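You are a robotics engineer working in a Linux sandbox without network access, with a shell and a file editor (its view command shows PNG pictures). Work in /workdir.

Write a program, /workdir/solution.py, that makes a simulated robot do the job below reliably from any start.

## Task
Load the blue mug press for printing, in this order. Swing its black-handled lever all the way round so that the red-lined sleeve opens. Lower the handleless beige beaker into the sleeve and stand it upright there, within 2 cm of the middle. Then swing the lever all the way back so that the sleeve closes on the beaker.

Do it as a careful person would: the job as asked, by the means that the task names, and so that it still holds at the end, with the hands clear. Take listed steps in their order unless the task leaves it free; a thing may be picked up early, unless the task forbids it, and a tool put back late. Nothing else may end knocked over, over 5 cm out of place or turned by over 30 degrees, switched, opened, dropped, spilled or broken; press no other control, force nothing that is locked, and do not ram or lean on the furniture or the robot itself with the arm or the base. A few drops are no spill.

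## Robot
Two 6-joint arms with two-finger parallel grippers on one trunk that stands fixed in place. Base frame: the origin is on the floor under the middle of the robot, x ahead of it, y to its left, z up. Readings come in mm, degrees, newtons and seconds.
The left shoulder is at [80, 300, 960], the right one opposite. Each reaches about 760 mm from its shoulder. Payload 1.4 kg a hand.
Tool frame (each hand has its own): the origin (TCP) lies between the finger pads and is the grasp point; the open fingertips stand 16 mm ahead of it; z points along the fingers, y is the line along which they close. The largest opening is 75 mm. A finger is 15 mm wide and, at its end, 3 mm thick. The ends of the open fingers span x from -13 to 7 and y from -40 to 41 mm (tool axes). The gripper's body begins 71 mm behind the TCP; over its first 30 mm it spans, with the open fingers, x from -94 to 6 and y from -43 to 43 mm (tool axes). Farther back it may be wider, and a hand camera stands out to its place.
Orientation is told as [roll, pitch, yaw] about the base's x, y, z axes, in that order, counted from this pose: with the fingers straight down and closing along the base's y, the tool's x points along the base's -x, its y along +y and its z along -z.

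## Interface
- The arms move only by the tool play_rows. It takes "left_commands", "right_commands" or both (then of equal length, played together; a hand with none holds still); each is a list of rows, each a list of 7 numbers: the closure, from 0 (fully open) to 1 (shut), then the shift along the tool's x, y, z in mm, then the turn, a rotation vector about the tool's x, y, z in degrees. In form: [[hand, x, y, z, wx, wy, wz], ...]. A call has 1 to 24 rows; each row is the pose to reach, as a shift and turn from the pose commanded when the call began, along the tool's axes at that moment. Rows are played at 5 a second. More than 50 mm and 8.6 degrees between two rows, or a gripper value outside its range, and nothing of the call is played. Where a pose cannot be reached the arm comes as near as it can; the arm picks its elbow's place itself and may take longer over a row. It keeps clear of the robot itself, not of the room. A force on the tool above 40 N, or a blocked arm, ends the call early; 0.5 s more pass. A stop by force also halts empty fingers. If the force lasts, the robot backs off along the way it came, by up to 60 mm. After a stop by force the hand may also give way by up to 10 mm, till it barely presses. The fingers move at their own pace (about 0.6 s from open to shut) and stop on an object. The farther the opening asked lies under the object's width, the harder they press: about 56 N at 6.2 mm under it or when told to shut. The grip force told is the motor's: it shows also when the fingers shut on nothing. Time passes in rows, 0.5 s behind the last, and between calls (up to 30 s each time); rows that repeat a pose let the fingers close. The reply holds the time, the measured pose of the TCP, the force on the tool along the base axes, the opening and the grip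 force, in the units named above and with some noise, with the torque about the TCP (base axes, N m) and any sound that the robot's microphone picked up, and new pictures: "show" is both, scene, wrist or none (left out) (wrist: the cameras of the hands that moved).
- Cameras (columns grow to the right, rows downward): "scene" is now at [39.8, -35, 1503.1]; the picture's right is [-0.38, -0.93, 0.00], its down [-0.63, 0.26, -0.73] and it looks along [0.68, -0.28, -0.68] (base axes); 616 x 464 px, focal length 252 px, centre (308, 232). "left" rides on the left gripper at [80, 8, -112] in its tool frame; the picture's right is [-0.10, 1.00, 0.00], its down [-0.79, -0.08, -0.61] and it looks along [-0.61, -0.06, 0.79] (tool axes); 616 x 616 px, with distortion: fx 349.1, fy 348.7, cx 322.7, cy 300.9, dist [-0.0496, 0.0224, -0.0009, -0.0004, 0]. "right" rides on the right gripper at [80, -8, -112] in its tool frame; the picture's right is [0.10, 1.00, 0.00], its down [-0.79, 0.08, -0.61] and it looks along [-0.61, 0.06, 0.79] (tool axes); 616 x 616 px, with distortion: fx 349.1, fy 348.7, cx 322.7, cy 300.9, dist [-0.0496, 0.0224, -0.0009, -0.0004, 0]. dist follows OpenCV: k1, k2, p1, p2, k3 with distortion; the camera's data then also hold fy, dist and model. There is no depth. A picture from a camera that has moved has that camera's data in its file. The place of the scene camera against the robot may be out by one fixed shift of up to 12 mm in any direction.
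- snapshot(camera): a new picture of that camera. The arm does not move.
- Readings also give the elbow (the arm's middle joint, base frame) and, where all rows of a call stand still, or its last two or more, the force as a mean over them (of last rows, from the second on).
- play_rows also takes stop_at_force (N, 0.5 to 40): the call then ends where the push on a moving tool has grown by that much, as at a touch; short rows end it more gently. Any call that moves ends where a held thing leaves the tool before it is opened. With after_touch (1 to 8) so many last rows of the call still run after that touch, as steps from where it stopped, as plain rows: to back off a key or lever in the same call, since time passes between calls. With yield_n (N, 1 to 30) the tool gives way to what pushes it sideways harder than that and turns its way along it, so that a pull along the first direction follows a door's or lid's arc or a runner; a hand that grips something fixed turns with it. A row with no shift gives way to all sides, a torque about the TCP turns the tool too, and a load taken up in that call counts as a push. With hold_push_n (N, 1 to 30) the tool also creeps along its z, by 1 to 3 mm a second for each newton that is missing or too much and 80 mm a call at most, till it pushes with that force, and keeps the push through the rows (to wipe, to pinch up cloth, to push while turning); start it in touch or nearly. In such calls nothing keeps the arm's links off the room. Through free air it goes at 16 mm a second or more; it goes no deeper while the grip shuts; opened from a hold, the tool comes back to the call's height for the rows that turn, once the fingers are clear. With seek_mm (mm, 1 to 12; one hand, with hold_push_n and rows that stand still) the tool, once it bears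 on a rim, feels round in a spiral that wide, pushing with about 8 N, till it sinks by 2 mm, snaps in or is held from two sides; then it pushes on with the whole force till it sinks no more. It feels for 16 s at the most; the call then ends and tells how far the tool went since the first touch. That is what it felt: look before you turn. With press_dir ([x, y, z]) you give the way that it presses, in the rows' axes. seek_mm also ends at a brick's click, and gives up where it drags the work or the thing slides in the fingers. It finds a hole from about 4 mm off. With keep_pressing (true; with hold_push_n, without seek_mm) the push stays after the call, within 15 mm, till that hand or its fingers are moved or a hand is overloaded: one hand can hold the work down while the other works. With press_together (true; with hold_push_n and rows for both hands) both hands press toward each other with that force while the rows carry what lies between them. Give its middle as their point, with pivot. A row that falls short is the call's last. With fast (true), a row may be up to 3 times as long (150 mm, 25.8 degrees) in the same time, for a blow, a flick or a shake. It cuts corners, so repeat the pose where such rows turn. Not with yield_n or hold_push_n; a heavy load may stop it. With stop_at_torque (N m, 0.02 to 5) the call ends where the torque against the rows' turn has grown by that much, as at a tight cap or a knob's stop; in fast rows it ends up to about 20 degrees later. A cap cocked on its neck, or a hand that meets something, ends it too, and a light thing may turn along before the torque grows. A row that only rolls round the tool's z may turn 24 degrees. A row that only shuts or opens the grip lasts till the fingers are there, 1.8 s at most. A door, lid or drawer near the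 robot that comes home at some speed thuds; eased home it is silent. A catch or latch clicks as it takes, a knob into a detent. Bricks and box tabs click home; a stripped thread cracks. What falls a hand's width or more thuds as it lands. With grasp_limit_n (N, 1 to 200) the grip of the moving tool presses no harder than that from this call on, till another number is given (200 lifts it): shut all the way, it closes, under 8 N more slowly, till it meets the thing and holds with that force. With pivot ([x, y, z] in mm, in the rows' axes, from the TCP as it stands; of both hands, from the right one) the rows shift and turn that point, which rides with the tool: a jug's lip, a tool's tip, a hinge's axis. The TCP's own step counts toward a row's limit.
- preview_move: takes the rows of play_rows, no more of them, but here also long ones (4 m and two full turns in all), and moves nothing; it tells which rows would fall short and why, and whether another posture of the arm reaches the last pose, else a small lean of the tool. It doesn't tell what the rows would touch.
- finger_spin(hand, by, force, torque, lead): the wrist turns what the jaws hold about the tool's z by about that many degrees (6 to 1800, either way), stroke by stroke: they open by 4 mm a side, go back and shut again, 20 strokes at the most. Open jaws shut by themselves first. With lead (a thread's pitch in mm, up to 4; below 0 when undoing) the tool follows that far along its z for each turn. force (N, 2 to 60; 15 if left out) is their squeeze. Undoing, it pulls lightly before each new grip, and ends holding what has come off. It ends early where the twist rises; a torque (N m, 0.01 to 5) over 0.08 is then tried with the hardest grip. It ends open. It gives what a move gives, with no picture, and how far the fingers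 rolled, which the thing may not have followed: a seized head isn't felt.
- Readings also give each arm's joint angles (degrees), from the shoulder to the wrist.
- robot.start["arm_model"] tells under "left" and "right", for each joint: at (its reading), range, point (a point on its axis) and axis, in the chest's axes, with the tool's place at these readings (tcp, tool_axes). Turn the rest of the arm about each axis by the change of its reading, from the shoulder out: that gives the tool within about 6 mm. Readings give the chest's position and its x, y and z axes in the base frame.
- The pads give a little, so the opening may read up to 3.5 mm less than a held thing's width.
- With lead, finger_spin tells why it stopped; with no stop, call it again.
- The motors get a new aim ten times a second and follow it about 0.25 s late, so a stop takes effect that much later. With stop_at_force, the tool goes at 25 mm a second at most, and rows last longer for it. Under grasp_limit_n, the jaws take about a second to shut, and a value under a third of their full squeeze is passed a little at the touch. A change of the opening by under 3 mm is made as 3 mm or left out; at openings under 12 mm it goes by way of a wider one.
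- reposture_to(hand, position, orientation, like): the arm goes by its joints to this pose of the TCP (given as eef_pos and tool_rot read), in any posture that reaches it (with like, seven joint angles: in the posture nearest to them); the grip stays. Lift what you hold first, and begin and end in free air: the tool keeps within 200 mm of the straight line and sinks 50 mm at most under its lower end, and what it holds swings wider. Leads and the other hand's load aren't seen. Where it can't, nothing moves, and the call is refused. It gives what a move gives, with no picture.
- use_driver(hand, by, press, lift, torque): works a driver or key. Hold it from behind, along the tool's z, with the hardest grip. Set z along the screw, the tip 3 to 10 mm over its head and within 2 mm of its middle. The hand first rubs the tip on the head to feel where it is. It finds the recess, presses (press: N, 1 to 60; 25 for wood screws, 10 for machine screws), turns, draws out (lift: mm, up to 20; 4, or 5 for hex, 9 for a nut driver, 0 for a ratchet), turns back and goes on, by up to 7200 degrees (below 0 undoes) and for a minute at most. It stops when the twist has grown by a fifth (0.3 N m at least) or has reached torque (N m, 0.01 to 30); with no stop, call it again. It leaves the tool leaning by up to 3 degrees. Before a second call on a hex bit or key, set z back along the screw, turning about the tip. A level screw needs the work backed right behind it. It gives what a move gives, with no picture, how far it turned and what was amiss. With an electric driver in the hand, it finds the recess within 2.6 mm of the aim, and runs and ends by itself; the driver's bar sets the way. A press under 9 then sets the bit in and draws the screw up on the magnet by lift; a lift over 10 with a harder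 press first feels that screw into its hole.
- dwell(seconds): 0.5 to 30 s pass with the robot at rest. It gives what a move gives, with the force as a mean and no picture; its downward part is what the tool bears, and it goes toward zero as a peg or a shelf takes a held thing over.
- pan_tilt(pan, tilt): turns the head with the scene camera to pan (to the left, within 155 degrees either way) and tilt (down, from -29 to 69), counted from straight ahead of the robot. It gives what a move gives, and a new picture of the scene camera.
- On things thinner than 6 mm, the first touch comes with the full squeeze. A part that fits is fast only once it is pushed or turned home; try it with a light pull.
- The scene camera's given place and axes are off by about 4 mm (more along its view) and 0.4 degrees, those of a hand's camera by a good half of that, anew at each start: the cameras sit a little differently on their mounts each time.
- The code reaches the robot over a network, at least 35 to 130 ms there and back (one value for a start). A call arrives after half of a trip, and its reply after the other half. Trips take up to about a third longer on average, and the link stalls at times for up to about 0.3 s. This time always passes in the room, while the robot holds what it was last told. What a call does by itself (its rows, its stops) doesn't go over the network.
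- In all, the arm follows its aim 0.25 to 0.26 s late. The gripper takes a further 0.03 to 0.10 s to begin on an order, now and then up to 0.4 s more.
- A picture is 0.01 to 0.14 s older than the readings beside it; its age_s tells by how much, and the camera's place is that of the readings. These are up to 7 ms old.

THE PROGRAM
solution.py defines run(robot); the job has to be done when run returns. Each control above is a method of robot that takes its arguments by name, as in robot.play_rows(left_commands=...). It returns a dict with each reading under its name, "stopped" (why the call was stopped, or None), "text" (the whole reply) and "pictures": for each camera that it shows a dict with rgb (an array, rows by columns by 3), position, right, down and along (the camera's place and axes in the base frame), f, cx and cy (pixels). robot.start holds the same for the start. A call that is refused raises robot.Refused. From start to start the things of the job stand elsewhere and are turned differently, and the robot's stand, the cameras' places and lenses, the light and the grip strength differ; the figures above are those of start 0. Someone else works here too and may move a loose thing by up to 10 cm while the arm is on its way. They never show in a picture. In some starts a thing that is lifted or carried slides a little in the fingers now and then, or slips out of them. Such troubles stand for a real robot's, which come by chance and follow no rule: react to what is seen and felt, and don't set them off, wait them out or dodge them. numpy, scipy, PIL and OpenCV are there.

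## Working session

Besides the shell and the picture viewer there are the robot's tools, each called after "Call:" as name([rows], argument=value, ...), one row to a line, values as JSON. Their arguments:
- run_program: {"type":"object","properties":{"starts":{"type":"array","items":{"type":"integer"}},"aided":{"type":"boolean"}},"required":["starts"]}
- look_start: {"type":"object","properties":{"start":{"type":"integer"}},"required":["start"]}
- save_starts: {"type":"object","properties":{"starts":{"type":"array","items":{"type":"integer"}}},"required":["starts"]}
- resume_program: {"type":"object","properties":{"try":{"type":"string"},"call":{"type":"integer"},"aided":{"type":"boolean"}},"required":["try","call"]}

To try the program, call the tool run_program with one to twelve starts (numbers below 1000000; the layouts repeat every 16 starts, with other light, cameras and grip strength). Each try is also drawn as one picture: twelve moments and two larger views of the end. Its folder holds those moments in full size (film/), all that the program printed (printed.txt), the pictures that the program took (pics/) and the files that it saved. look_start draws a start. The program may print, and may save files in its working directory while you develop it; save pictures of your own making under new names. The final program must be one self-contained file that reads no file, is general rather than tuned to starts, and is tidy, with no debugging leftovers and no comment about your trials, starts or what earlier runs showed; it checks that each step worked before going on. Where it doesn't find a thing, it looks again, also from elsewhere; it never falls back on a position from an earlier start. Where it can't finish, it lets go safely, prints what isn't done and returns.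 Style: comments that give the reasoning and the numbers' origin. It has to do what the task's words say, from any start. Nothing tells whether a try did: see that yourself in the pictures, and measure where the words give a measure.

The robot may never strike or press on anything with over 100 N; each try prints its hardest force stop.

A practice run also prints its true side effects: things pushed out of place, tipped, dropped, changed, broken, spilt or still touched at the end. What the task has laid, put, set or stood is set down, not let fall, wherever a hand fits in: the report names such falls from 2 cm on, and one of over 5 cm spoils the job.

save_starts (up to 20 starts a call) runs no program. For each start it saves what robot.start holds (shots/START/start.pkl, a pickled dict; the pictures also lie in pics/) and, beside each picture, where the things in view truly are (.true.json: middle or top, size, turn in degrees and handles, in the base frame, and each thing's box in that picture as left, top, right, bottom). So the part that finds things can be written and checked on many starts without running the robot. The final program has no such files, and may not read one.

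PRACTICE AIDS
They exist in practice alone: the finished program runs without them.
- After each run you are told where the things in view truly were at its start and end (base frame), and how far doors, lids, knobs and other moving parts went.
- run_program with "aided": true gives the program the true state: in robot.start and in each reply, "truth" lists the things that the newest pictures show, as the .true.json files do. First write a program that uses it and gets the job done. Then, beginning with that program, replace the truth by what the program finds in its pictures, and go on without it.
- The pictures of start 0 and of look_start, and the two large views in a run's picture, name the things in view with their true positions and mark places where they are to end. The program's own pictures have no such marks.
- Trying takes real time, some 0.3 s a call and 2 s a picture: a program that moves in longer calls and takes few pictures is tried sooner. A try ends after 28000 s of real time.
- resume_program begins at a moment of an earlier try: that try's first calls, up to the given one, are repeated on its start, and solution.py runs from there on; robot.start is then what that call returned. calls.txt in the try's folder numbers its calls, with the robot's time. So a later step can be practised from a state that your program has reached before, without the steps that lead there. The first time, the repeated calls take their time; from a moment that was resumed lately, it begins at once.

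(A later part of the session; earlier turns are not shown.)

```bash
cd /workdir; cat dev/p2_shapes.py dev/p3_fit.py dev/p4_find.py dev/p9_debug.py; cat dev/sumry.py
```

```text
# ---------------------------------------------------------------------------
# Shapes.  Each part is convex and given as a cloud of surface points, so that
# its outline in a picture is the hull of their projections.  The dimensions
# were measured by fitting these shapes to close pictures from many sides.
#
# The press frame, in which the whole job is planned, has its origin on the
# bench under the middle of the sleeve, x toward the press's back and z up.
# ---------------------------------------------------------------------------

CRADLE_Z = 24.0              # the sleeve's floor is the top of the base plate
SLEEVE_TOP = 112.0
PIVOT = np.array([-8.0, 64.0, 0.0])        # upright axis of lever and jaw
HANDLE_SHUT = np.array([-98.5, -22.5, 0.0])
HANDLE_RADIUS = 12.0
LEVER_TRAVEL = 58.0          # clockwise, seen from above, from shut to open

BEAKER_HEIGHT = 106.0
BEAKER_RADIUS = 39.0         # at the rim: too wide for the 75 mm gripper
BEAKER_WALL = 4.0


def rounded_box(low, high, radius):
    steps = np.radians(np.linspace(0, 90, 7))
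    octant = np.array([[np.cos(a) * np.cos(b), np.sin(a) * np.cos(b), np.sin(b)]
                       for a in steps for b in steps])
    middle, half = np.add(high, low) / 2, np.subtract(high, low) / 2 - radius
    return np.vstack([middle + (2 * np.array(corner) - 1) * (half + radius * octant)
                      for corner in np.ndindex(2, 2, 2)])


def turned_part(axis, profile, arc=(0, 360)):
    """Solid of revolution about an upright axis, from (height, radius) pairs."""
    ring = np.array([heading(a) for a in range(*arc, 6)])
    return np.vstack([np.add(axis, (0, 0, z)) + r * ring for z, r in profile])


def lever_pose(opened):
    """Pose of the lever in the press frame, opened by so many degrees."""
    rotation = turn([0, 0, -opened])
    return pose(rotation, PIVOT - rotation @ PIVOT)


def placed(frame, parts, colours=True):
    return [(apply(frame, points), colour if colours else None) for points, colour in parts]


# A part is (points, colour); parts whose colour is None only hide others.
SLEEVE_WALL = [(z, r) for z in (CRADLE_Z, SLEEVE_TOP) for r in (44, 54)]
PRESS = [
    (rounded_box((-85, -110, 3.3), (155, 110, CRADLE_Z), 7), "blue"),
    (rounded_box((80.5, -100, CRADLE_Z), (155.5, 100, 160), 7), "blue"),
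    (np.array([[80.3, y, z] for y in (-15, 75.2) for z in (125, 150.5)]), "dark"),  # display
    (turned_part((0, 0, 0), SLEEVE_WALL, (-52, 84)), None),             # the sleeve's fixed half
    (turned_part(PIVOT, [(CRADLE_Z, 8), (118, 17), (125, 17)]), None),  # post and cam
]
# The sleeve's front half, the jaw, swings with the lever; the two halves make
# one circle when the lever is 14 degrees short of shut.
LEVER = [
    (turned_part(HANDLE_SHUT, [(49, 10), (51, 11.8), (129, 11.8), (131, 10)]), "dark"),
    (apply(lever_pose(-14), turned_part((0, 0, 0), SLEEVE_WALL, (100, 230))), None),
]
BEAKER = [(turned_part((0, 0, 0), [(0, 27), (27, 35.5), (BEAKER_HEIGHT, 38.7)]), "beige")]


def hand_parts(opening):
    """Fingers, body and camera of a gripper in tool axes, as things that hide the view."""
    blade = np.array([[6, 0, 16], [6, 3, 16], [-5, 0, 16], [-5, 3, 16], [-60, 0, -38],
                      [6, 0, -60], [6, 31, -60], [-70, 0, -60], [-70, 31, -60]], float)
    fingers = [(blade + [0, opening / 2, 0]) * [1, side, 1] for side in (-1, 1)]
    body = rounded_box((-94, -45, -100), (8, 45, -58), 1)
    return [(points, None) for points in fingers + [body]]


# ---------------------------------------------------------------------------
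# Fitting outlines to pictures
# ---------------------------------------------------------------------------

class Picture:
    """One camera picture with its lens, and colour maps in which each kind of part is high."""

    def __init__(self, data):
        self.data = data
        self.stated_pose = pose(
            Rotation.from_matrix(np.c_[data["right"], data["down"], data["along"]]).as_matrix(),
            data["position"])
        self.rgb = cv2.GaussianBlur(data["rgb"].astype(np.float32), (0, 0), 0.7)
        self.size = np.array(self.rgb.shape[1::-1])
        self.cover = []  # clouds, in camera axes, of what stands in the way
        red, green, blue = np.moveaxis(cv2.GaussianBlur(self.rgb, (0, 0), 0.7) + 4, 2, 0)
        # Logs of colour ratios hardly change with shade, and a colour cast only
        # offsets them.  The weight 0.42 makes wood, wall and white china alike,
        # and leaves the beaker about 0.08 above them all.
        self.warmth = np.log(green / blue)
        self.pink = np.log(red / green) - 0.42 * self.warmth
        brightest = self.rgb.max(axis=2)
        self.blue = np.clip((self.rgb[..., 2] - self.rgb[..., 0]) / (brightest + 20), -0.2, 0.4)
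        # The maps are scaled so that a good edge is a step of about 1.  Seen at a
        # glancing angle the blue paint turns grey, but stays darker than the room.
        self.maps = {
            "blue": self.blue - 0.7 * np.log(self.rgb[..., 0] + 40),
            "dark": -1.4 * np.log(brightest + 20),
        }
        self.brightness = brightest

    def learn_beige(self, pixels):
        """Make the map for the beaker from its colour, in this light, at these pixels."""
        pink, warmth, bright = (np.median(look_up(image, pixels))
                                for image in (self.pink, self.warmth, self.brightness))
        unlike = np.sqrt(np.square((self.pink - pink) / 0.065) + np.square((self.warmth - warmth) / 0.22)
                         + np.square(np.maximum(0.5 - self.brightness / bright, 0) / 0.15))
        self.maps["beige"] = 1 - np.clip(unlike, 0.2, 1.2)

    def project(self, points):
        data = self.data
        x, y = np.moveaxis(points[..., :2] / np.maximum(points[..., 2:], 10), -1, 0)
        if "dist" in data:
            k1, k2, p1, p2 = data["dist"][:4]
            r2 = np.minimum(x * x + y * y, 3.0)  # the lens model only holds inside the picture
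            gain = 1 + k1 * r2 + k2 * r2 * r2
            x, y = (x * gain + 2 * p1 * x * y + p2 * (r2 + 2 * x * x),
                    y * gain + p1 * (r2 + 2 * y * y) + 2 * p2 * x * y)
        return np.stack([data["f"] * x + data["cx"], data.get("fy", data["f"]) * y + data["cy"]], -1)

    def ray(self, pixel):
        """Direction of a pixel in camera axes, without the lens's slight distortion."""
        return np.r_[(np.subtract(pixel, (self.data["cx"], self.data["cy"]))) / self.data["f"], 1]


def look_up(image, pixels):
    return map_coordinates(image, [pixels[..., 1], pixels[..., 0]], order=1, mode="nearest")


def hull_of(points):
    """Corners of a cloud's outline (camera axes), counter-clockwise in x, y."""
    flat = points[:, :2] / np.maximum(points[:, 2:], 10)
    order = cv2.convexHull((1000 * flat).astype(np.float32), returnPoints=False).ravel()
    return points[order], flat[order]


def outward(tangents):
    return np.stack([tangents[:, 1], -tangents[:, 0]], 1) / (norm(tangents, axis=1)[:, None] + 1e-12)


class Outline:
    """Evenly spaced points on the visible outline of some parts, seen from a camera pose."""

    def __init__(self, picture, camera, parts, count=170):
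        clouds = placed(inv(camera), parts) + [(points, None) for points in picture.cover]
        clouds = [(points, colour) for points, colour in clouds if points[:, 2].mean() > 20]
        hulls = [hull_of(points) for points, _ in clouds]
        sides = [np.roll(flat, -1, 0) - flat for _, flat in hulls]
        focal = picture.data["f"]
        total = sum(norm(side, axis=1).sum() for side, cloud in zip(sides, clouds) if cloud[1])
        spacing = np.clip(total / count, 2 / focal, 10 / focal)
        found = [(np.zeros((0, 3)), np.zeros((0, 3)), np.zeros(0, "U8"))]
        for index, (_, colour) in enumerate(clouds):
            if colour is None:
                continue
            corners = hulls[index][0]
            way = np.r_[0, np.cumsum(norm(sides[index], axis=1))]
            at = np.arange(spacing / 2, min(way[-1], 12), spacing)
            side = np.searchsorted(way, at) - 1
            along = np.roll(corners, -1, 0)[side] - corners[side]
            points = corners[side] + along * ((at - way[side]) / np.diff(way)[side])[:, None]
            flat = points[:, :2] / np.maximum(points[:, 2:], 10)
            free = points[:, 2] > 20
            for other, (cloud, other_colour) in enumerate(clouds):
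                # Hidden by what stands in front, and invisible against its own
                # colour.  A blue part can't hide the dark parts that it carries.
                if other == index or other_colour == "blue" != colour:
                    continue
                outside = ((flat[:, None] - hulls[other][1]) * outward(sides[other])).sum(2).max(1)
                in_front = norm(cloud.mean(0)) < norm(points, axis=1)
                free &= (outside * focal > 3) | ~(in_front | (other_colour == colour))
            found.append((points[free], along[free], np.full(free.sum(), colour)))
        points, along, colours = (np.concatenate(column) for column in zip(*found))
        pixels = picture.project(points)
        inside = np.all((pixels > 3) & (pixels < picture.size - 4), axis=1)
        points, along = points[inside], along[inside]
        self.picture, self.colours, self.pixels = picture, colours[inside], pixels[inside]
        self.normals = outward(picture.project(points + along / norm(along, axis=1)[:, None]) - self.pixels)
        self.points = apply(camera, points)

    def pixels_from(self, camera):
        return self.picture.project(apply(inv(camera), self.points))

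    def profiles(self, image, offsets, which=slice(None)):
        """The image across the outline, outward, averaged over 5 pixels along it."""
        normals = self.normals[which][:, None]
        across = self.pixels[which][:, None] + normals * offsets[:, None]
        along = normals[..., ::-1] * [1, -1]
        return sum(look_up(image, across + k * along) for k in (-1.7, 0, 1.7)) / 3

    def edges(self, reach):
        """How far outward the true edge lies from each point (NaN where there is none)."""
        offsets = np.arange(-reach - 2, reach + 2.01, 0.5)
        step = np.zeros((len(self.pixels), len(offsets) - 6))
        for colour in set(self.colours):
            which = self.colours == colour
            profile = self.profiles(self.picture.maps[colour], offsets, which)
            step[which] = profile[:, :-6] - profile[:, 6:]  # the drop over 3 pixels
        offsets = offsets[3:-3]
        # The maps say which edge is the right one, but they are not linear in
        # the light; the steepest change of plain colour there says where it is.
        best = (np.minimum(step, 0.5) * (1 - 0.3 * np.abs(offsets) / reach) + 0.1 * step).argmax(1)
        rows = np.arange(len(best))
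        fine = np.arange(-reach - 1, reach + 1.01, 0.5)
        colour = np.stack([self.profiles(self.picture.rgb[..., c], fine) for c in range(3)], -1)
        slope = colour[:, 2:] - colour[:, :-2]
        slope = norm(slope - 0.6 * slope.mean(2, keepdims=True), axis=2)  # shading counts less
        peak = np.where(np.abs(offsets - offsets[best][:, None]) <= 1.5, slope, 0).argmax(1)
        peak = np.clip(peak, 1, len(offsets) - 2)
        before, top, after = (slope[rows, peak + k] for k in (-1, 0, 1))
        between = 0.25 * (after - before) / np.maximum(2 * top - before - after, 1e-3)
        good = (step[rows, best] > 0.25) & (top >= before) & (top >= after)
        return np.where(good, offsets[peak] + between, np.nan)


def slopes_of(function, x):
    """The function's value at x and its derivatives, on a last axis."""
    value = function(x)
    return value, np.stack([(function(x + 0.01 * unit) - value) / 0.01 for unit in np.eye(len(x))], -1)


class Fit:
    """Numbers x that bring the outline of some parts onto the edges of a picture.

    camera_at(x) is the camera's pose in the parts' frame; mean and covariance
    are what is known of x beforehand.  Afterwards `seen` counts the outline
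    points that should be visible, `agree` those that lie on an edge, and
    `information` is the picture's share of the inverse covariance of x.
    """

    def __init__(self, picture, parts, camera_at, mean, covariance):
        self.picture, self.parts, self.camera_at = picture, parts, camera_at
        self.mean, self.covariance = np.asarray(mean, float), covariance
        tries = [self.refine(x) for x in self.candidates()]
        self.agree, self.seen, self.x, self.information = max(tries, key=lambda t: t[0] - 0.3 * t[1])
        self.share = self.agree / max(self.seen, 1)

    def candidates(self):
        """Starting points: the best of many draws from the prior, on blurred maps."""
        outline = Outline(self.picture, self.camera_at(self.mean), self.parts, 90)
        if len(outline.pixels) < 8:
            return [self.mean]
        _, slopes = slopes_of(lambda x: outline.pixels_from(self.camera_at(x)), self.mean)
        root = np.linalg.cholesky(self.covariance)
        doubt = np.sqrt(np.mean(np.square(slopes @ root).sum(2)))  # in pixels
        if doubt < 2:
            return [self.mean]
        width = np.clip(doubt / 6, 1.5, 4)
        maps = {c: cv2.GaussianBlur(self.picture.maps[c], (0, 0), width) for c in set(outline.colours)}

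        def score(draws):
            pixels = outline.pixels + np.einsum("pij,dj->dpi", slopes @ root, draws)
            total = -0.1 * np.square(draws).sum(1)
            for colour, image in maps.items():
                which = outline.colours == colour
                across = width * outline.normals[which]
                drop = look_up(image, pixels[:, which] - across) - look_up(image, pixels[:, which] + across)
                total += np.clip(drop, -0.2, 0.7).sum(1)
            return total

        random = np.random.default_rng(0)
        draws = 1.3 * random.standard_normal((3000, len(self.mean)))
        for scatter in (0.4, 0.2):
            best = draws[np.argsort(-score(draws))[:20]]
            draws = np.repeat(best, 50, 0) + scatter * random.standard_normal((1000, len(self.mean)))
        return [self.mean + root @ draw for draw in draws[np.argsort(-score(draws))[:3]]] + [self.mean]

    def refine(self, x):
        prior = inv(self.covariance)
        for reach in (10, 7, 4, 3, 2, 2):
            reach = min(reach, 5) if "dist" not in self.picture.data else reach
            outline = Outline(self.picture, self.camera_at(x), self.parts)
            offsets = outline.edges(reach) if len(outline.pixels) else np.zeros(0)
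            found = ~np.isnan(offsets)

            def miss(x):
                moved = outline.pixels_from(self.camera_at(x)) - outline.pixels
                return ((moved * outline.normals).sum(1) - offsets)[found]

            for _ in range(3):
                error, slopes = slopes_of(miss, x)
                # Wrong edges lose their weight; neighbours err alike, so each
                # counts as good to 1.5 pixels although they scatter by 0.3.
                weight = 1 / (1 + np.square(error / (0.35 * reach))) / 1.5 ** 2
                information = slopes.T @ (weight[:, None] * slopes)
                x = x - np.linalg.solve(information + prior,
                                        slopes.T @ (weight * error) + prior @ (x - self.mean))
        return int((np.abs(miss(x)) < 1.2).sum()), len(offsets), x, information


# ---------------------------------------------------------------------------
# Finding the press, its lever and the beaker
# ---------------------------------------------------------------------------

def find_press(picture):
    """Pose of the press in the base frame from a head picture, or None."""
    mask = cv2.morphologyEx((picture.blue > 0.2).astype(np.uint8), cv2.MORPH_CLOSE, np.ones((5, 5)))
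    _, _, stats, middles = cv2.connectedComponentsWithStats(mask)
    camera = picture.stated_pose
    fits = []
    for blob in np.argsort(-stats[1:, cv2.CC_STAT_AREA])[:3] + 1:
        ray = camera[:3, :3] @ picture.ray(middles[blob])
        if stats[blob, cv2.CC_STAT_AREA] < 500 or ray[2] > -0.2:
            continue
        for yaw in (0, -25, 25):
            # First guess: the blue's middle lies 50 mm over a bench of the usual
            # 900 mm.  The press's size in the picture then gives the real height.
            middle = camera[:3, 3] + ray * (950 - camera[2, 3]) / ray[2]
            guess = pose(turn([0, 0, yaw]), middle - 50 * heading(yaw) - [0, 0, 50])
            sight = ray / norm(ray)
            doubt = spread(0.3, 0.3, 8, 12, 12, 12)
            doubt[3:, 3:] += 50 ** 2 * np.outer(sight, sight)
            fit = Fit(picture, PRESS + LEVER[1:], lambda x: inv(nudged(guess, x)) @ camera, np.zeros(6), doubt)
            if fit.agree >= 50 and fit.share > 0.6:
                fits.append((fit.agree - 0.3 * fit.seen, nudged(guess, fit.x)))
    return max(fits, key=lambda f: f[0])[1] if fits else None


def find_lever(picture, camera, around=LEVER_TRAVEL / 2, doubt=25.0, hiding=()):
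    """How many degrees the lever stands open, or None if its handle isn't seen."""
    def camera_at(x):
        return inv(lever_pose(x[0])) @ camera

    fits = []
    for start in np.arange(around - 1.4 * doubt, around + 1.4 * doubt + 0.1, min(doubt, 7)):
        parts = LEVER + placed(inv(lever_pose(start)), PRESS[3:] + list(hiding), colours=False)
        fits.append(Fit(picture, parts, camera_at, [start], spread(3)))
    fit = max(fits, key=lambda f: f.agree - 0.3 * f.seen)
    return fit.x[0] if fit.agree >= 12 and fit.share > 0.55 else None


def beaker_candidates(picture, camera):
    """Places where a pinkish beaker would fit the picture, the likeliest first."""
    x, y = np.mgrid[-320:200:6.0, -560:560:6.0]
    feet = np.stack([x.ravel(), y.ravel(), 0 * x.ravel()], 1)
    by_press = (np.abs(feet[:, 1]) < 115) & (feet[:, 0] > -90)
    feet[by_press, 2] = CRADLE_Z             # on its base plate,
    feet = feet[~by_press | (feet[:, 0] < 45)]  # but not where its housing stands
    ahead = (feet - camera[:3, 3]) * [1, 1, 0]
    ahead /= norm(ahead, axis=1)[:, None]
    side, up = np.cross(ahead, [0, 0, 1]), np.array([0, 0, 1.0])

    def pixels(spots):  # (to the side, away from the camera, up), in mm from each foot
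        return picture.project(apply(inv(camera), np.stack(
            [feet + s * side + a * ahead + z * up for s, a, z in spots], 1)))

    inner = pixels([(s * r, 0, z) for s in (-1, 0, 1) for z, r in ((15, 20), (45, 27), (75, 28), (100, 28))]
                   + [(0, 24, 106), (0, -16, 4)])
    outer = pixels([(s * r, 0, z) for s in (-1, 1) for z, r in ((10, 43), (45, 49), (75, 50), (100, 51))]
                   + [(0, 56, 106), (0, -46, 0)])
    lit = np.where(picture.brightness > 0.25 * np.percentile(picture.brightness, 80), picture.pink, -1)
    within, around = look_up(lit, inner), look_up(lit, outer)
    level = np.median(within, axis=1)[:, None]
    # Pinker than its surroundings, even within, and neither the red of the
    # machines nor the orange of the floor (0.25 or more over the picture's middle).
    score = (np.clip(level - around, -0.03, 0.06).mean(1)
             - np.minimum(np.abs(within - level), 0.1).mean(1))
    usual = np.median(picture.pink)
    score[(level[:, 0] > usual + 0.2) | (level[:, 0] < usual - 0.05)] = -1
    score[~np.all((inner > 0) & (inner < picture.size), axis=(1, 2))] = -1
    places = []
    while len(places) < 4 and score.max() > 0.015:
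        places.append(feet[score.argmax()])
        score[norm(feet - places[-1], axis=1) < 50] = -1
    return places


def fit_beaker(picture, camera, guess, doubt, hiding=()):
    """The beaker's pose near a guess, with its covariance, or None if it isn't there.

    The five numbers fitted are its lean about x and y, and the shift of its rim.
    """
    rim = pose(place=(0, 0, BEAKER_HEIGHT))

    def beaker_at(x):
        return nudged(guess @ rim, np.r_[x[:2], 0, x[2:]]) @ inv(rim)

    # The colour is taken where the guess has the beaker's wall and nothing hides it.
    wall = apply(inv(camera) @ guess, turned_part((0, 0, 0), [(z, 20) for z in range(25, 100, 10)])[::5])
    for cloud in picture.cover + [points for points, _ in placed(inv(camera), hiding)]:
        if 20 < cloud[:, 2].mean() and norm(cloud.mean(0)) < norm(wall.mean(0)) + 15 and len(wall):
            flat = hull_of(cloud)[1]
            offsets = (wall[:, :2] / np.maximum(wall[:, 2:], 10))[:, None] - flat
            clear = (offsets * outward(np.roll(flat, -1, 0) - flat)).sum(2).max(1) > 0
            wall = wall[clear] if clear.sum() >= 8 else wall
    pixels = picture.project(wall)
    pixels = pixels[np.all((pixels > 0) & (pixels < picture.size), axis=1) & (wall[:, 2] > 20)]
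    if len(pixels) < 8:
        return None
    if np.median(look_up(picture.pink, pixels)) < np.median(picture.pink) + 0.03:
        print("      not pink", round(float(np.median(look_up(picture.pink, pixels)) - np.median(picture.pink)), 3))
        return None  # the white mug has much the same outline
    picture.learn_beige(pixels)
    fit = Fit(picture, BEAKER + placed(inv(guess), hiding, colours=False),
              lambda x: inv(beaker_at(x)) @ camera, np.zeros(5), doubt)
    fit.pose = beaker_at(fit.x)
    fit.doubt = inv(fit.information + inv(doubt))
    DEBUG.append(fit)
    return fit if fit.agree >= 20 and fit.share > 0.55 else None


def find_beaker(picture, camera, press):
    """Pose of the beaker standing on the bench, on the press's plate or in its sleeve, or None."""
    feet = beaker_candidates(picture, camera) + [(0, 0, CRADLE_Z), (-20, 0, CRADLE_Z)]
    fits = [fit_beaker(picture, camera, pose(place=foot), spread(0.3, 0.3, 6, 6, 2), press) for foot in feet]
    fits = [fit for fit in fits if fit]
    return max(fits, key=lambda f: f.share).pose if fits else None

DEBUG = []

def dump():
    import pickle
    out = []
    for i, fit in enumerate(DEBUG):
        im = fit.picture.data["rgb"].copy()
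        o = Outline(fit.picture, fit.camera_at(fit.x), fit.parts)
        e = o.edges(2) if len(o.pixels) else []
        out.append((id(fit.picture), fit.picture.data, o.pixels, e, fit.agree, fit.seen, fit.camera_at(fit.x)))
    pickle.dump(out, open("fits.pkl", "wb"))
np.set_printoptions(suppress=True, linewidth=200)

import builtins
_log = open("log.txt", "w")
def print(*a):
    builtins.print(*a, file=_log, flush=True)
    if str(a[0]).startswith(("Done", "Not done", "LOST", "REGRIP")):
        builtins.print(*a)
import sys,glob,re,json
import numpy as np
for d in sorted(glob.glob(f'/workdir/runs/{int(sys.argv[1]):03d}_*'),key=lambda s:int(s.split('start')[1])):
    try: L=open(d+'/log.txt').read().split('\n')
    except FileNotFoundError: continue
    def nums(s): return np.array(re.findall(r'-?\d+\.?\d*',s),float)
    news=[nums(l.split('new')[1].split('sd')[0]) for l in L if 'look' in l and float(l.split('sd [')[1].split()[0])<1.5]
    plan=[l.split()[1][0]+l.split()[-1] for l in L if l.startswith('PLAN')]
    miss=[l.split('miss')[1].strip() for l in L if 'pinch miss' in l]
    hold=[nums(l) for l in L if ' hold ' in l]
    tb=[nums(l.split('beaker')[1])[:4] for l in L if 'TRUE bisque' in l]
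    flags={k:sum(k in l for l in L) for k in ('AFRESH','not seen','out of reach','LOST','not pink','force','blocked','sound')}
    w=[l.split(' w ')[1].split()[0] for l in L if ' w ' in l and 0<float(l.split(' w ')[1].split()[0])<16]
    print(d.split('_')[-1],plan,'maxnew',np.abs(news).max(0)[3:] if news else '', 'miss',miss,'hold',hold[0] if hold else '','drift',np.round(np.ptp(hold[:-1],axis=0).max(),1) if len(hold)>1 else '','w',w[:1]+w[-1:],{k:v for k,v in flags.items() if v},'lev',[l.split()[-1] for l in L if l.startswith('lever seen')],L[-2][:40],tb[-1] if tb else '')
```

Call:
run_program(starts=[58,15,12,37,75,20,18,17], aided=true)

```text
start 58: the program ran to its end; ended at 154 s after 80 calls; force stops 0; side effects: none; picture: runs/018_start58/film.png
truly, at the start (base frame, mm): mug press clamp middle [528.0, 8.0, 974.0], turned to 58.0 degrees (shut 0.0, open 58.0); bisque beaker middle [468.0, -271.0, 933.0], turned 32.0 degrees; mug press cradle top [598.0, 0.0, 904.0], turned -90.0 degrees; hardboard place mat middle [513.0, 280.0, 886.0], turned -87.0 degrees; hardboard place mat middle [513.0, 280.0, 882.0], turned -90.0 degrees; heat press heat dial middle [599.0, 465.0, 922.0], turned to 0.0 degrees (shut 0.0, open 180.0); transfer card middle [678.0, 280.0, 883.0], turned -93.0 degrees; transfer card middle [678.0, 280.0, 881.0], turned -90.0 degrees; screen bench fourth unit top drawer middle [617.0, 407.0, 741.0], slid to 0.0 (shut 0.0, open 380.0); heat press power switch middle [631.0, 480.0, 1015.0], turned to -24.0 degrees (shut -24.0, open 24.0); mug press jaw middle [573.0, 4.0, 949.0], turned to -0.0 degrees (shut 0.0, open 14.0); mug with transfer middle [668.0, -247.0, 927.0], turned -90.0 degrees; screen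 bench fourth unit second drawer middle [617.0, 407.0, 595.0], slid to 0.0 (shut 0.0, open 380.0); mug press middle [633.0, 0.0, 960.0], turned -90.0 degrees; heat press middle [698.0, 625.0, 947.0], turned -90.0 degrees
truly, at the end (base frame, mm): mug press clamp middle [528.0, 8.0, 974.0], turned to 57.9 degrees (shut 0.0, open 58.0); bisque beaker middle [605.0, 3.0, 958.0], turned 70.0 degrees; hardboard place mat middle [513.0, 280.0, 886.0], turned -87.0 degrees; hardboard place mat middle [513.0, 280.0, 882.0], turned -90.0 degrees; heat press heat dial middle [599.0, 465.0, 922.0], turned to 0.0 degrees (shut 0.0, open 180.0); mug with transfer middle [668.0, -247.0, 927.0], turned -90.0 degrees; transfer card middle [678.0, 280.0, 883.0], turned -93.0 degrees; transfer card middle [678.0, 280.0, 881.0], turned -90.0 degrees
truly, parts that move: mug press clamp turns from 0 (shut) to 58 (open) degrees: 58 at the start, -0 to 58 on the way, 57.9 at the end; heat press heat dial turns from 0 (shut) to 180 (open) degrees: 0 at the start, 0 to 0 on the way, 0 at the end; screen bench fourth unit top drawer slides from 0 (shut) to 380 (open) mm: 0 at the start, 0 to 0 on the way, 0 at the end; heat press power switch turns from -24 (shut) to 24 (open) degrees: -24 at the start, -24 to -24 on the way, -24 at the end; mug press jaw turns from 0 (shut) to 14 (open) degrees: -0 at the start, -0 to 3 on the way, 2.9 at the end; screen bench fourth unit second drawer slides from 0 (shut) to 380 (open) mm: 0 at the start, 0 to 0 on the way, 0 at the end; mug press power switch turns from -24 (shut) to 24 (open) degrees: -24 at the start, -24 to -24 on the way, -24 at the end
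Done

start 15: the program ran to its end; ended at 160 s after 85 calls; force stops 0; side effects: none; picture: runs/018_start15/film.png
truly, at the start (base frame, mm): mug press clamp middle [528.0, -42.0, 974.0], turned to 58.0 degrees (shut 0.0, open 58.0); bisque beaker middle [454.0, -140.0, 933.0], turned -91.0 degrees; hardboard place mat middle [513.0, 230.0, 886.0], turned -87.0 degrees; hardboard place mat middle [513.0, 230.0, 882.0], turned -90.0 degrees; heat press heat dial middle [599.0, 415.0, 922.0], turned to 0.0 degrees (shut 0.0, open 180.0); mug with transfer middle [668.0, -297.0, 927.0], turned -90.0 degrees; screen bench fourth unit top drawer middle [617.0, 357.0, 741.0], slid to 0.0 (shut 0.0, open 380.0); transfer card middle [678.0, 230.0, 883.0], turned -93.0 degrees; transfer card middle [678.0, 230.0, 881.0], turned -90.0 degrees; mug press jaw middle [573.0, -46.0, 949.0], turned to -0.0 degrees (shut 0.0, open 14.0); screen bench fourth unit second drawer middle [617.0, 357.0, 595.0], slid to 0.0 (shut 0.0, open 380.0); mug press middle [633.0, -50.0, 960.0], turned -90.0 degrees; heat press middle [698.0, 575.0, 947.0], turned -90.0 degrees; screen bench fifth unit door middle [449.0, -212.0, 466.0], turned to 0.0 degrees (shut 0.0, open 95.0)
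truly, at the end (base frame, mm): mug press clamp middle [528.0, -42.0, 974.0], turned to 57.9 degrees (shut 0.0, open 58.0); bisque beaker middle [605.0, -47.0, 958.0], turned -110.0 degrees; mug press cradle top [598.0, -50.0, 904.0], turned -90.0 degrees; hardboard place mat middle [513.0, 230.0, 886.0], turned -87.0 degrees; hardboard place mat middle [513.0, 230.0, 882.0], turned -90.0 degrees; heat press heat dial middle [599.0, 415.0, 922.0], turned to 0.0 degrees (shut 0.0, open 180.0); mug with transfer middle [668.0, -297.0, 927.0], turned -90.0 degrees; mug press jaw middle [570.0, -45.0, 949.0], turned to 2.9 degrees (shut 0.0, open 14.0); heat press hot plate middle [683.0, 620.0, 1117.0], slid to -0.0 (shut 0.0, open 14.0); transfer card middle [678.0, 230.0, 883.0], turned -93.0 degrees; transfer card middle [678.0, 230.0, 881.0], turned -90.0 degrees
truly, parts that move: mug press clamp turns from 0 (shut) to 58 (open) degrees: 58 at the start, -0 to 58 on the way, 57.9 at the end; heat press heat dial turns from 0 (shut) to 180 (open) degrees: 0 at the start, 0 to 0 on the way, 0 at the end; screen bench fourth unit top drawer slides from 0 (shut) to 380 (open) mm: 0 at the start, 0 to 0 on the way, 0 at the end; mug press jaw turns from 0 (shut) to 14 (open) degrees: -0 at the start, -0 to 3 on the way, 2.9 at the end; screen bench fourth unit second drawer slides from 0 (shut) to 380 (open) mm: 0 at the start, 0 to 0 on the way, 0 at the end; screen bench fifth unit door turns from 0 (shut) to 95 (open) degrees: 0 at the start, 0 to 0 on the way, 0 at the end; heat press hot plate slides from 0 (shut) to 14 (open) mm: -0 at the start, -0 to -0 on the way, -0 at the end; mug press power switch turns from -24 (shut) to 24 (open) degrees: -24 at the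 start, -24 to -24 on the way, -24 at the end
Done

start 12: the program ran to its end; ended at 193 s after 114 calls; force stops 0; side effects: none; picture: runs/018_start12/film.png
truly, at the start (base frame, mm): mug press clamp middle [578.0, 158.0, 974.0], turned to 58.0 degrees (shut 0.0, open 58.0); bisque beaker middle [589.0, -104.0, 933.0], turned 90.0 degrees; mug press cradle top [648.0, 150.0, 904.0], turned -90.0 degrees; hardboard place mat middle [563.0, 430.0, 886.0], turned -87.0 degrees; hardboard place mat middle [563.0, 430.0, 882.0], turned -90.0 degrees; mug press jaw middle [623.0, 154.0, 949.0], turned to -0.0 degrees (shut 0.0, open 14.0); transfer card middle [728.0, 430.0, 883.0], turned -93.0 degrees; transfer card middle [728.0, 430.0, 881.0], turned -90.0 degrees; mug press middle [683.0, 150.0, 960.0], turned -90.0 degrees; mug with transfer middle [718.0, -97.0, 927.0], turned -90.0 degrees; screen bench fourth unit top drawer middle [667.0, 557.0, 741.0], slid to 0.0 (shut 0.0, open 380.0)
truly, at the end (base frame, mm): mug press clamp middle [578.0, 158.0, 974.0], turned to 57.9 degrees (shut 0.0, open 58.0); bisque beaker middle [656.0, 151.0, 958.0], turned 111.0 degrees; hardboard place mat middle [563.0, 430.0, 886.0], turned -87.0 degrees; hardboard place mat middle [563.0, 430.0, 882.0], turned -90.0 degrees; mug press jaw middle [620.0, 154.0, 949.0], turned to 2.3 degrees (shut 0.0, open 14.0); heat press heat dial middle [649.0, 615.0, 922.0], turned to 0.0 degrees (shut 0.0, open 180.0)
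truly, parts that move: mug press clamp turns from 0 (shut) to 58 (open) degrees: 58 at the start, -0 to 58 on the way, 57.9 at the end; mug press jaw turns from 0 (shut) to 14 (open) degrees: -0 at the start, -0 to 2.5 on the way, 2.3 at the end; screen bench fourth unit top drawer slides from 0 (shut) to 380 (open) mm: 0 at the start, 0 to 0 on the way, 0 at the end; mug press power switch turns from -24 (shut) to 24 (open) degrees: -24 at the start, -24 to -24 on the way, -24 at the end; heat press heat dial turns from 0 (shut) to 180 (open) degrees: 0 at the start, 0 to 0 on the way, 0 at the end
LOST
Done

start 37: the program ran to its end; ended at 156 s after 84 calls; force stops 0; side effects: none; picture: runs/018_start37/film.png
truly, at the start (base frame, mm): mug press clamp middle [578.0, 158.0, 974.0], turned to 58.0 degrees (shut 0.0, open 58.0); bisque beaker middle [560.0, -136.0, 933.0], turned 95.0 degrees; hardboard place mat middle [563.0, 430.0, 886.0], turned -87.0 degrees; hardboard place mat middle [563.0, 430.0, 882.0], turned -90.0 degrees; mug press jaw middle [623.0, 154.0, 949.0], turned to -0.0 degrees (shut 0.0, open 14.0); transfer card middle [728.0, 430.0, 883.0], turned -93.0 degrees; transfer card middle [728.0, 430.0, 881.0], turned -90.0 degrees; mug press middle [683.0, 150.0, 960.0], turned -90.0 degrees; mug with transfer middle [718.0, -97.0, 927.0], turned -90.0 degrees; screen bench fourth unit top drawer middle [667.0, 557.0, 741.0], slid to 0.0 (shut 0.0, open 380.0); heat press heat dial middle [649.0, 615.0, 922.0], turned to 0.0 degrees (shut 0.0, open 180.0)
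truly, at the end (base frame, mm): mug press clamp middle [578.0, 158.0, 974.0], turned to 57.9 degrees (shut 0.0, open 58.0); bisque beaker middle [656.0, 152.0, 958.0], turned 170.0 degrees; hardboard place mat middle [563.0, 430.0, 886.0], turned -87.0 degrees; hardboard place mat middle [563.0, 430.0, 882.0], turned -90.0 degrees; mug press jaw middle [621.0, 154.0, 949.0], turned to 2.3 degrees (shut 0.0, open 14.0)
truly, parts that move: mug press clamp turns from 0 (shut) to 58 (open) degrees: 58 at the start, -0 to 58 on the way, 57.9 at the end; mug press jaw turns from 0 (shut) to 14 (open) degrees: -0 at the start, -0 to 2.4 on the way, 2.3 at the end; screen bench fourth unit top drawer slides from 0 (shut) to 380 (open) mm: 0 at the start, 0 to 0 on the way, 0 at the end; heat press heat dial turns from 0 (shut) to 180 (open) degrees: 0 at the start, 0 to 0 on the way, 0 at the end; mug press power switch turns from -24 (shut) to 24 (open) degrees: -24 at the start, -24 to -24 on the way, -24 at the end
Done

start 75: the program ran to its end; ended at 181 s after 101 calls; force stops 0; side effects: none; picture: runs/018_start75/film.png
truly, at the start (base frame, mm): mug press clamp middle [578.0, 158.0, 974.0], turned to 58.0 degrees (shut 0.0, open 58.0); bisque beaker middle [607.0, -72.0, 933.0], turned 170.0 degrees; hardboard place mat middle [563.0, 430.0, 886.0], turned -87.0 degrees; hardboard place mat middle [563.0, 430.0, 882.0], turned -90.0 degrees; mug press jaw middle [623.0, 154.0, 949.0], turned to -0.0 degrees (shut 0.0, open 14.0); transfer card middle [728.0, 430.0, 883.0], turned -93.0 degrees; transfer card middle [728.0, 430.0, 881.0], turned -90.0 degrees; mug press middle [683.0, 150.0, 960.0], turned -90.0 degrees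; mug with transfer middle [718.0, -97.0, 927.0], turned -90.0 degrees; screen bench fourth unit top drawer middle [667.0, 557.0, 741.0], slid to 0.0 (shut 0.0, open 380.0)
truly, at the end (base frame, mm): mug press clamp middle [578.0, 158.0, 974.0], turned to 57.9 degrees (shut 0.0, open 58.0); bisque beaker middle [657.0, 152.0, 958.0], turned 173.0 degrees; hardboard place mat middle [563.0, 430.0, 886.0], turned -87.0 degrees; hardboard place mat middle [563.0, 430.0, 882.0], turned -90.0 degrees; mug press jaw middle [621.0, 154.0, 949.0], turned to 2.2 degrees (shut 0.0, open 14.0)
truly, parts that move: mug press clamp turns from 0 (shut) to 58 (open) degrees: 58 at the start, -0 to 58 on the way, 57.9 at the end; mug press jaw turns from 0 (shut) to 14 (open) degrees: -0 at the start, -0 to 2.3 on the way, 2.2 at the end; screen bench fourth unit top drawer slides from 0 (shut) to 380 (open) mm: 0 at the start, 0 to 0 on the way, 0 at the end; mug press power switch turns from -24 (shut) to 24 (open) degrees: -24 at the start, -24 to -24 on the way, -24 at the end; heat press heat dial turns from 0 (shut) to 180 (open) degrees: 0 at the start, 0 to 0 on the way, 0 at the end
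Done

start 20: the program ran to its end; ended at 161 s after 93 calls; force stops 0; side effects: none; picture: runs/018_start20/film.png
truly, at the start (base frame, mm): mug press clamp middle [528.0, 58.0, 974.0], turned to 58.0 degrees (shut 0.0, open 58.0); bisque beaker middle [532.0, -163.0, 933.0], turned -40.0 degrees; mug press cradle top [598.0, 50.0, 904.0], turned -90.0 degrees; hardboard place mat middle [513.0, 330.0, 886.0], turned -87.0 degrees; hardboard place mat middle [513.0, 330.0, 882.0], turned -90.0 degrees; transfer card middle [678.0, 330.0, 883.0], turned -93.0 degrees; transfer card middle [678.0, 330.0, 881.0], turned -90.0 degrees; mug with transfer middle [668.0, -197.0, 927.0], turned -90.0 degrees; screen bench fourth unit top drawer middle [617.0, 457.0, 741.0], slid to 0.0 (shut 0.0, open 380.0); mug press jaw middle [573.0, 54.0, 949.0], turned to -0.0 degrees (shut 0.0, open 14.0); heat press power switch middle [631.0, 530.0, 1015.0], turned to -24.0 degrees (shut -24.0, open 24.0); mug press middle [633.0, 50.0, 960.0], turned -90.0 degrees; screen bench fourth unit second drawer middle [617.0, 457.0, 595.0], slid to 0.0 (shut 0.0, open 380.0); heat press middle [698.0, 675.0, 947.0], turned -90.0 degrees
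truly, at the end (base frame, mm): mug press clamp middle [528.0, 58.0, 974.0], turned to 57.9 degrees (shut 0.0, open 58.0); bisque beaker middle [607.0, 52.0, 958.0], turned -4.0 degrees; hardboard place mat middle [513.0, 330.0, 886.0], turned -87.0 degrees; hardboard place mat middle [513.0, 330.0, 882.0], turned -90.0 degrees; heat press heat dial middle [599.0, 515.0, 922.0], turned to 0.0 degrees (shut 0.0, open 180.0); transfer card middle [678.0, 330.0, 883.0], turned -93.0 degrees; transfer card middle [678.0, 330.0, 881.0], turned -90.0 degrees; mug press jaw middle [571.0, 54.0, 949.0], turned to 2.1 degrees (shut 0.0, open 14.0); mug with transfer middle [668.0, -197.0, 927.0], turned -90.0 degrees
truly, parts that move: mug press clamp turns from 0 (shut) to 58 (open) degrees: 58 at the start, -0 to 58 on the way, 57.9 at the end; screen bench fourth unit top drawer slides from 0 (shut) to 380 (open) mm: 0 at the start, 0 to 0 on the way, 0 at the end; mug press jaw turns from 0 (shut) to 14 (open) degrees: -0 at the start, -0 to 2.2 on the way, 2.1 at the end; heat press power switch turns from -24 (shut) to 24 (open) degrees: -24 at the start, -24 to -24 on the way, -24 at the end; screen bench fourth unit second drawer slides from 0 (shut) to 380 (open) mm: 0 at the start, 0 to 0 on the way, 0 at the end; heat press heat dial turns from 0 (shut) to 180 (open) degrees: 0 at the start, 0 to 0 on the way, 0 at the end; mug press power switch turns from -24 (shut) to 24 (open) degrees: -24 at the start, -24 to -24 on the way, -24 at the end
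Done

start 18: the program ran to its end; ended at 158 s after 93 calls; force stops 0; side effects: none; picture: runs/018_start18/film.png
truly, at the start (base frame, mm): mug press clamp middle [528.0, 58.0, 974.0], turned to 58.0 degrees (shut 0.0, open 58.0); bisque beaker middle [462.0, -243.0, 933.0], turned 117.0 degrees; mug press cradle top [598.0, 50.0, 904.0], turned -90.0 degrees; hardboard place mat middle [513.0, 330.0, 886.0], turned -87.0 degrees; hardboard place mat middle [513.0, 330.0, 882.0], turned -90.0 degrees; transfer card middle [678.0, 330.0, 883.0], turned -93.0 degrees; transfer card middle [678.0, 330.0, 881.0], turned -90.0 degrees; screen bench fourth unit top drawer middle [617.0, 457.0, 741.0], slid to 0.0 (shut 0.0, open 380.0); mug press jaw middle [573.0, 54.0, 949.0], turned to -0.0 degrees (shut 0.0, open 14.0); mug with transfer middle [668.0, -197.0, 927.0], turned -90.0 degrees; mug press middle [633.0, 50.0, 960.0], turned -90.0 degrees; screen bench fourth unit second drawer middle [617.0, 457.0, 595.0], slid to 0.0 (shut 0.0, open 380.0)
truly, at the end (base frame, mm): mug press clamp middle [528.0, 58.0, 974.0], turned to 57.9 degrees (shut 0.0, open 58.0); bisque beaker middle [606.0, 52.0, 958.0], turned 173.0 degrees; hardboard place mat middle [513.0, 330.0, 886.0], turned -87.0 degrees; hardboard place mat middle [513.0, 330.0, 882.0], turned -90.0 degrees; heat press power switch middle [631.0, 530.0, 1015.0], turned to -24.0 degrees (shut -24.0, open 24.0); heat press heat dial middle [599.0, 515.0, 922.0], turned to 0.0 degrees (shut 0.0, open 180.0); transfer card middle [678.0, 330.0, 883.0], turned -93.0 degrees; transfer card middle [678.0, 330.0, 881.0], turned -90.0 degrees; mug press jaw middle [570.0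, 54.0, 949.0], turned to 2.4 degrees (shut 0.0, open 14.0); mug with transfer middle [668.0, -197.0, 927.0], turned -90.0 degrees
truly, parts that move: mug press clamp turns from 0 (shut) to 58 (open) degrees: 58 at the start, -0 to 58 on the way, 57.9 at the end; screen bench fourth unit top drawer slides from 0 (shut) to 380 (open) mm: 0 at the start, 0 to 0 on the way, 0 at the end; mug press jaw turns from 0 (shut) to 14 (open) degrees: -0 at the start, -0 to 2.5 on the way, 2.4 at the end; screen bench fourth unit second drawer slides from 0 (shut) to 380 (open) mm: 0 at the start, 0 to 0 on the way, 0 at the end; heat press heat dial turns from 0 (shut) to 180 (open) degrees: 0 at the start, 0 to 0 on the way, 0 at the end; heat press power switch turns from -24 (shut) to 24 (open) degrees: -24 at the start, -24 to -24 on the way, -24 at the end; mug press power switch turns from -24 (shut) to 24 (open) degrees: -24 at the start, -24 to -24 on the way, -24 at the end
Done

start 17: the program ran to its end; ended at 169 s after 92 calls; force stops 0; side effects: none; picture: runs/018_start17/film.png
truly, at the start (base frame, mm): mug press clamp middle [528.0, -42.0, 974.0], turned to 58.0 degrees (shut 0.0, open 58.0); bisque beaker middle [560.0, -301.0, 933.0], turned 76.0 degrees; mug press cradle top [598.0, -50.0, 904.0], turned -90.0 degrees; hardboard place mat middle [513.0, 230.0, 886.0], turned -87.0 degrees; hardboard place mat middle [513.0, 230.0, 882.0], turned -90.0 degrees; heat press heat dial middle [599.0, 415.0, 922.0], turned to 0.0 degrees (shut 0.0, open 180.0); screen bench fourth unit top drawer middle [617.0, 357.0, 741.0], slid to 0.0 (shut 0.0, open 380.0); mug with transfer middle [668.0, -297.0, 927.0], turned -90.0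 degrees; transfer card middle [678.0, 230.0, 883.0], turned -93.0 degrees; transfer card middle [678.0, 230.0, 881.0], turned -90.0 degrees; heat press power switch middle [631.0, 430.0, 1015.0], turned to -24.0 degrees (shut -24.0, open 24.0); mug press jaw middle [573.0, -46.0, 949.0], turned to -0.0 degrees (shut 0.0, open 14.0); screen bench fourth unit second drawer middle [617.0, 357.0, 595.0], slid to 0.0 (shut 0.0, open 380.0); mug press middle [633.0, -50.0, 960.0], turned -90.0 degrees; heat press middle [698.0, 575.0, 947.0], turned -90.0 degrees; screen bench fifth unit door middle [449.0, -212.0, 466.0], turned to 0.0 degrees (shut 0.0, open 95.0)
truly, at the end (base frame, mm): mug press clamp middle [528.0, -42.0, 974.0], turned to 57.9 degrees (shut 0.0, open 58.0); bisque beaker middle [605.0, -47.0, 958.0], turned 70.0 degrees; mug press cradle top [598.0, -50.0, 904.0], turned -90.0 degrees; hardboard place mat middle [513.0, 230.0, 886.0], turned -87.0 degrees; hardboard place mat middle [513.0, 230.0, 882.0], turned -90.0 degrees; heat press heat dial middle [599.0, 415.0, 922.0], turned to 0.0 degrees (shut 0.0, open 180.0); mug with transfer middle [668.0, -297.0, 927.0], turned -90.0 degrees; transfer card middle [678.0, 230.0, 883.0], turned -93.0 degrees; transfer card middle [678.0, 230.0, 881.0], turned -90.0 degrees; mug press jaw middle [570.0, -46.0, 949.0], turned to 2.8 degrees (shut 0.0, open 14.0); heat press hot plate middle [683.0, 620.0, 1117.0], slid to -0.0 (shut 0.0, open 14.0); heat press middle [698.0, 575.0, 947.0], turned -90.0 degrees
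truly, parts that move: mug press clamp turns from 0 (shut) to 58 (open) degrees: 58 at the start, -0 to 58 on the way, 57.9 at the end; heat press heat dial turns from 0 (shut) to 180 (open) degrees: 0 at the start, 0 to 0 on the way, 0 at the end; screen bench fourth unit top drawer slides from 0 (shut) to 380 (open) mm: 0 at the start, 0 to 0 on the way, 0 at the end; heat press power switch turns from -24 (shut) to 24 (open) degrees: -24 at the start, -24 to -24 on the way, -24 at the end; mug press jaw turns from 0 (shut) to 14 (open) degrees: -0 at the start, -0 to 2.9 on the way, 2.8 at the end; screen bench fourth unit second drawer slides from 0 (shut) to 380 (open) mm: 0 at the start, 0 to 0 on the way, 0 at the end; screen bench fifth unit door turns from 0 (shut) to 95 (open) degrees: 0 at the start, 0 to 0 on the way, 0 at the end; heat press hot plate slides from 0 (shut) to 14 (open) mm: -0 at the start, -0 to -0 on the way, -0 at the end
Done
```

```bash
cd /workdir; python3 dev/sumry.py 18; grep -n "width\|PLAN\|LOST\|heights\|hold \|beaker at" runs/018_start12/log.txt
```

```text
start12 ['l60', 'l58'] maxnew [5.  4.6 2.4] miss ['[-0.6 -0.9 -0.2 -1.1  0.3  1. ]', '[ 0.8  0.6 -0.   1.4 -1.8 -4.1]', '[ 0.1 -0.2 -0.1  2.3  0.9 -2.3]', '[ 0.  -0.  -0.2  0.5  0.7  2.6]', '[ 0.2  0.3  0.1  0.1 -1.5 -3. ]'] hold [ 1.3 -0.5 -0.1  0.6 -0.7  1.5] drift 6.4 w ['7.3', '2.7'] {'out of reach': 1, 'LOST': 1, 'not pink': 6} lev ['0.2', '-0.0', '58.2', '58.1', '58.4', '0.1'] Done [656. 151. 958.   1.]
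start15 ['r52'] maxnew [7.2 3.7 5.6] miss ['[-0.1  0.4  0.2 -0.9 -0.4 -2.2]', '[ 0.2  0.   0.3  0.9 -1.2 -2.2]'] hold [ 1.3  0.2 -0.3  0.6  2.7  1.2] drift 0.4 w ['2.4', '3.1'] {'not pink': 6} lev ['0.1', '-0.2', '58.1', '58.1', '58.3', '0.1'] Done [605. -47. 958.   1.]
start17 ['r50'] maxnew [3.3 2.7 3.6] miss ['[-0.3 -0.  -0.1 -0.1  1.4  0.9]', '[ 0.6  0.1  0.   2.7 -2.  -2.2]', '[ 0.3 -0.4 -0.1  0.2  0.4 -0.6]'] hold [ 1.5  0.5 -1.  -0.4  3.7  0.6] drift 0.5 w ['9.9', '3.1'] {'not pink': 4} lev ['-0.2', '0.2', '58.1', '58.2', '57.9', '-0.3'] Done [605. -47. 958.   0.]
start18 ['l62'] maxnew [2.4 5.  3. ] miss ['[ 0.  -0.1 -0.  -0.1  0.9  4.4]', '[ 0.1 -0.2  0.  -0.5 -1.6 -3.2]'] hold [1.9 0.1 0.1 2.1 0.1 1.4] drift 4.9 w ['2.6', '2.6'] {'not pink': 5} lev ['0.0', '-0.1', '59.3', '59.1', '59.7', '0.2'] Done [606.  52. 958.   0.]
start20 ['l58'] maxnew [3.1 5.7 3.7] miss ['[-0.4 -0.6 -0.   0.4  0.2  6.9]', '[ 0.3  0.2  0.1  0.3 -2.  -3.9]'] hold [ 1.3 -0.3 -0.1  0.5  0.3  2. ] drift 0.6 w ['2.6', '2.9'] {'not pink': 5} lev ['0.2', '0.1', '59.4', '59.2', '59.8', '0.4'] Done [607.  52. 958.   1.]
start37 ['l60'] maxnew [3.7 3.3 2.4] miss ['[-0.3 -0.3 -0.1 -0.5  0.5 -1. ]', '[ 0.3 -0.   0.   1.9  1.4 -3.9]'] hold [-0.9  0.6  0.1  3.1 -0.4  0.5] drift 6.4 w ['5.2', '2.6'] {'not pink': 6} lev ['0.0', '-0.1', '58.0', '58.0', '58.2', '0.1'] Done [656. 152. 958.   0.]
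start58 ['r58'] maxnew [6.9 3.7 2.6] miss ['[ 0.2  0.3  0.3  0.9  1.6 -1.6]', '[ 0.1 -0.2 -0.1  0.1 -0.7  0.6]'] hold [ 1.2  0.6 -0.3  0.3  1.4 -0.6] drift 5.7 w ['2.6', '2.9'] {'not pink': 5} lev ['-0.1', '-0.2', '57.9', '57.9', '58.1', '-0.0'] Done [605.   3. 958.   0.]
start75 ['r48', 'l58'] maxnew [3.1 2.2 2.6] miss ['[ 0.   0.  -0.1 -1.  -0.1 -0.7]', '[ 0.1 -0.3 -0.1  4.   0.4  1.1]', '[ 0.3 -0.2 -0.   0.5  1.4 -2.5]'] hold [ 1.6 -0.  -0.1 -0.4  1.7  1.1] drift 0.4 w ['6.1', '3.0'] {'not seen': 1, 'not pink': 8} lev ['0.4', '0.0', '58.4', '58.4', '58.5', '0.2'] Done [657. 152. 958.   0.]
47:beaker at [ -60.3 -256.8    0.6]
48:PLAN left [ 1.  0. 24.] 60
67:   width 7.3
78:   width 2.7
93:   width 3.0
95:LOST
104:beaker at [ -84.7 -277.5    0.5]
105:PLAN left [ 1.  0. 24.] 58
127:   width 2.7
143:   width 3.0
149:   hold [ 1.3 -0.5 -0.1  0.6 -0.7  1.5]
155:   hold [ 1.6 -0.7 -0.2  0.3 -0.8  1.6]
161:   hold [ 1.8 -0.5 -0.6  0.6 -0.8  1.5]
167:   hold [ 2.4 -1.4 -0.9  0.3 -1.1  7.9]
178:   heights [43.2 42.6 41.3 39.4 37.5 31.6 28.2 26.  25.7 25.7 25.2]
183:   hold [ 2.1 -1.7 -0.9  0.3 -1.1  7.8]
```

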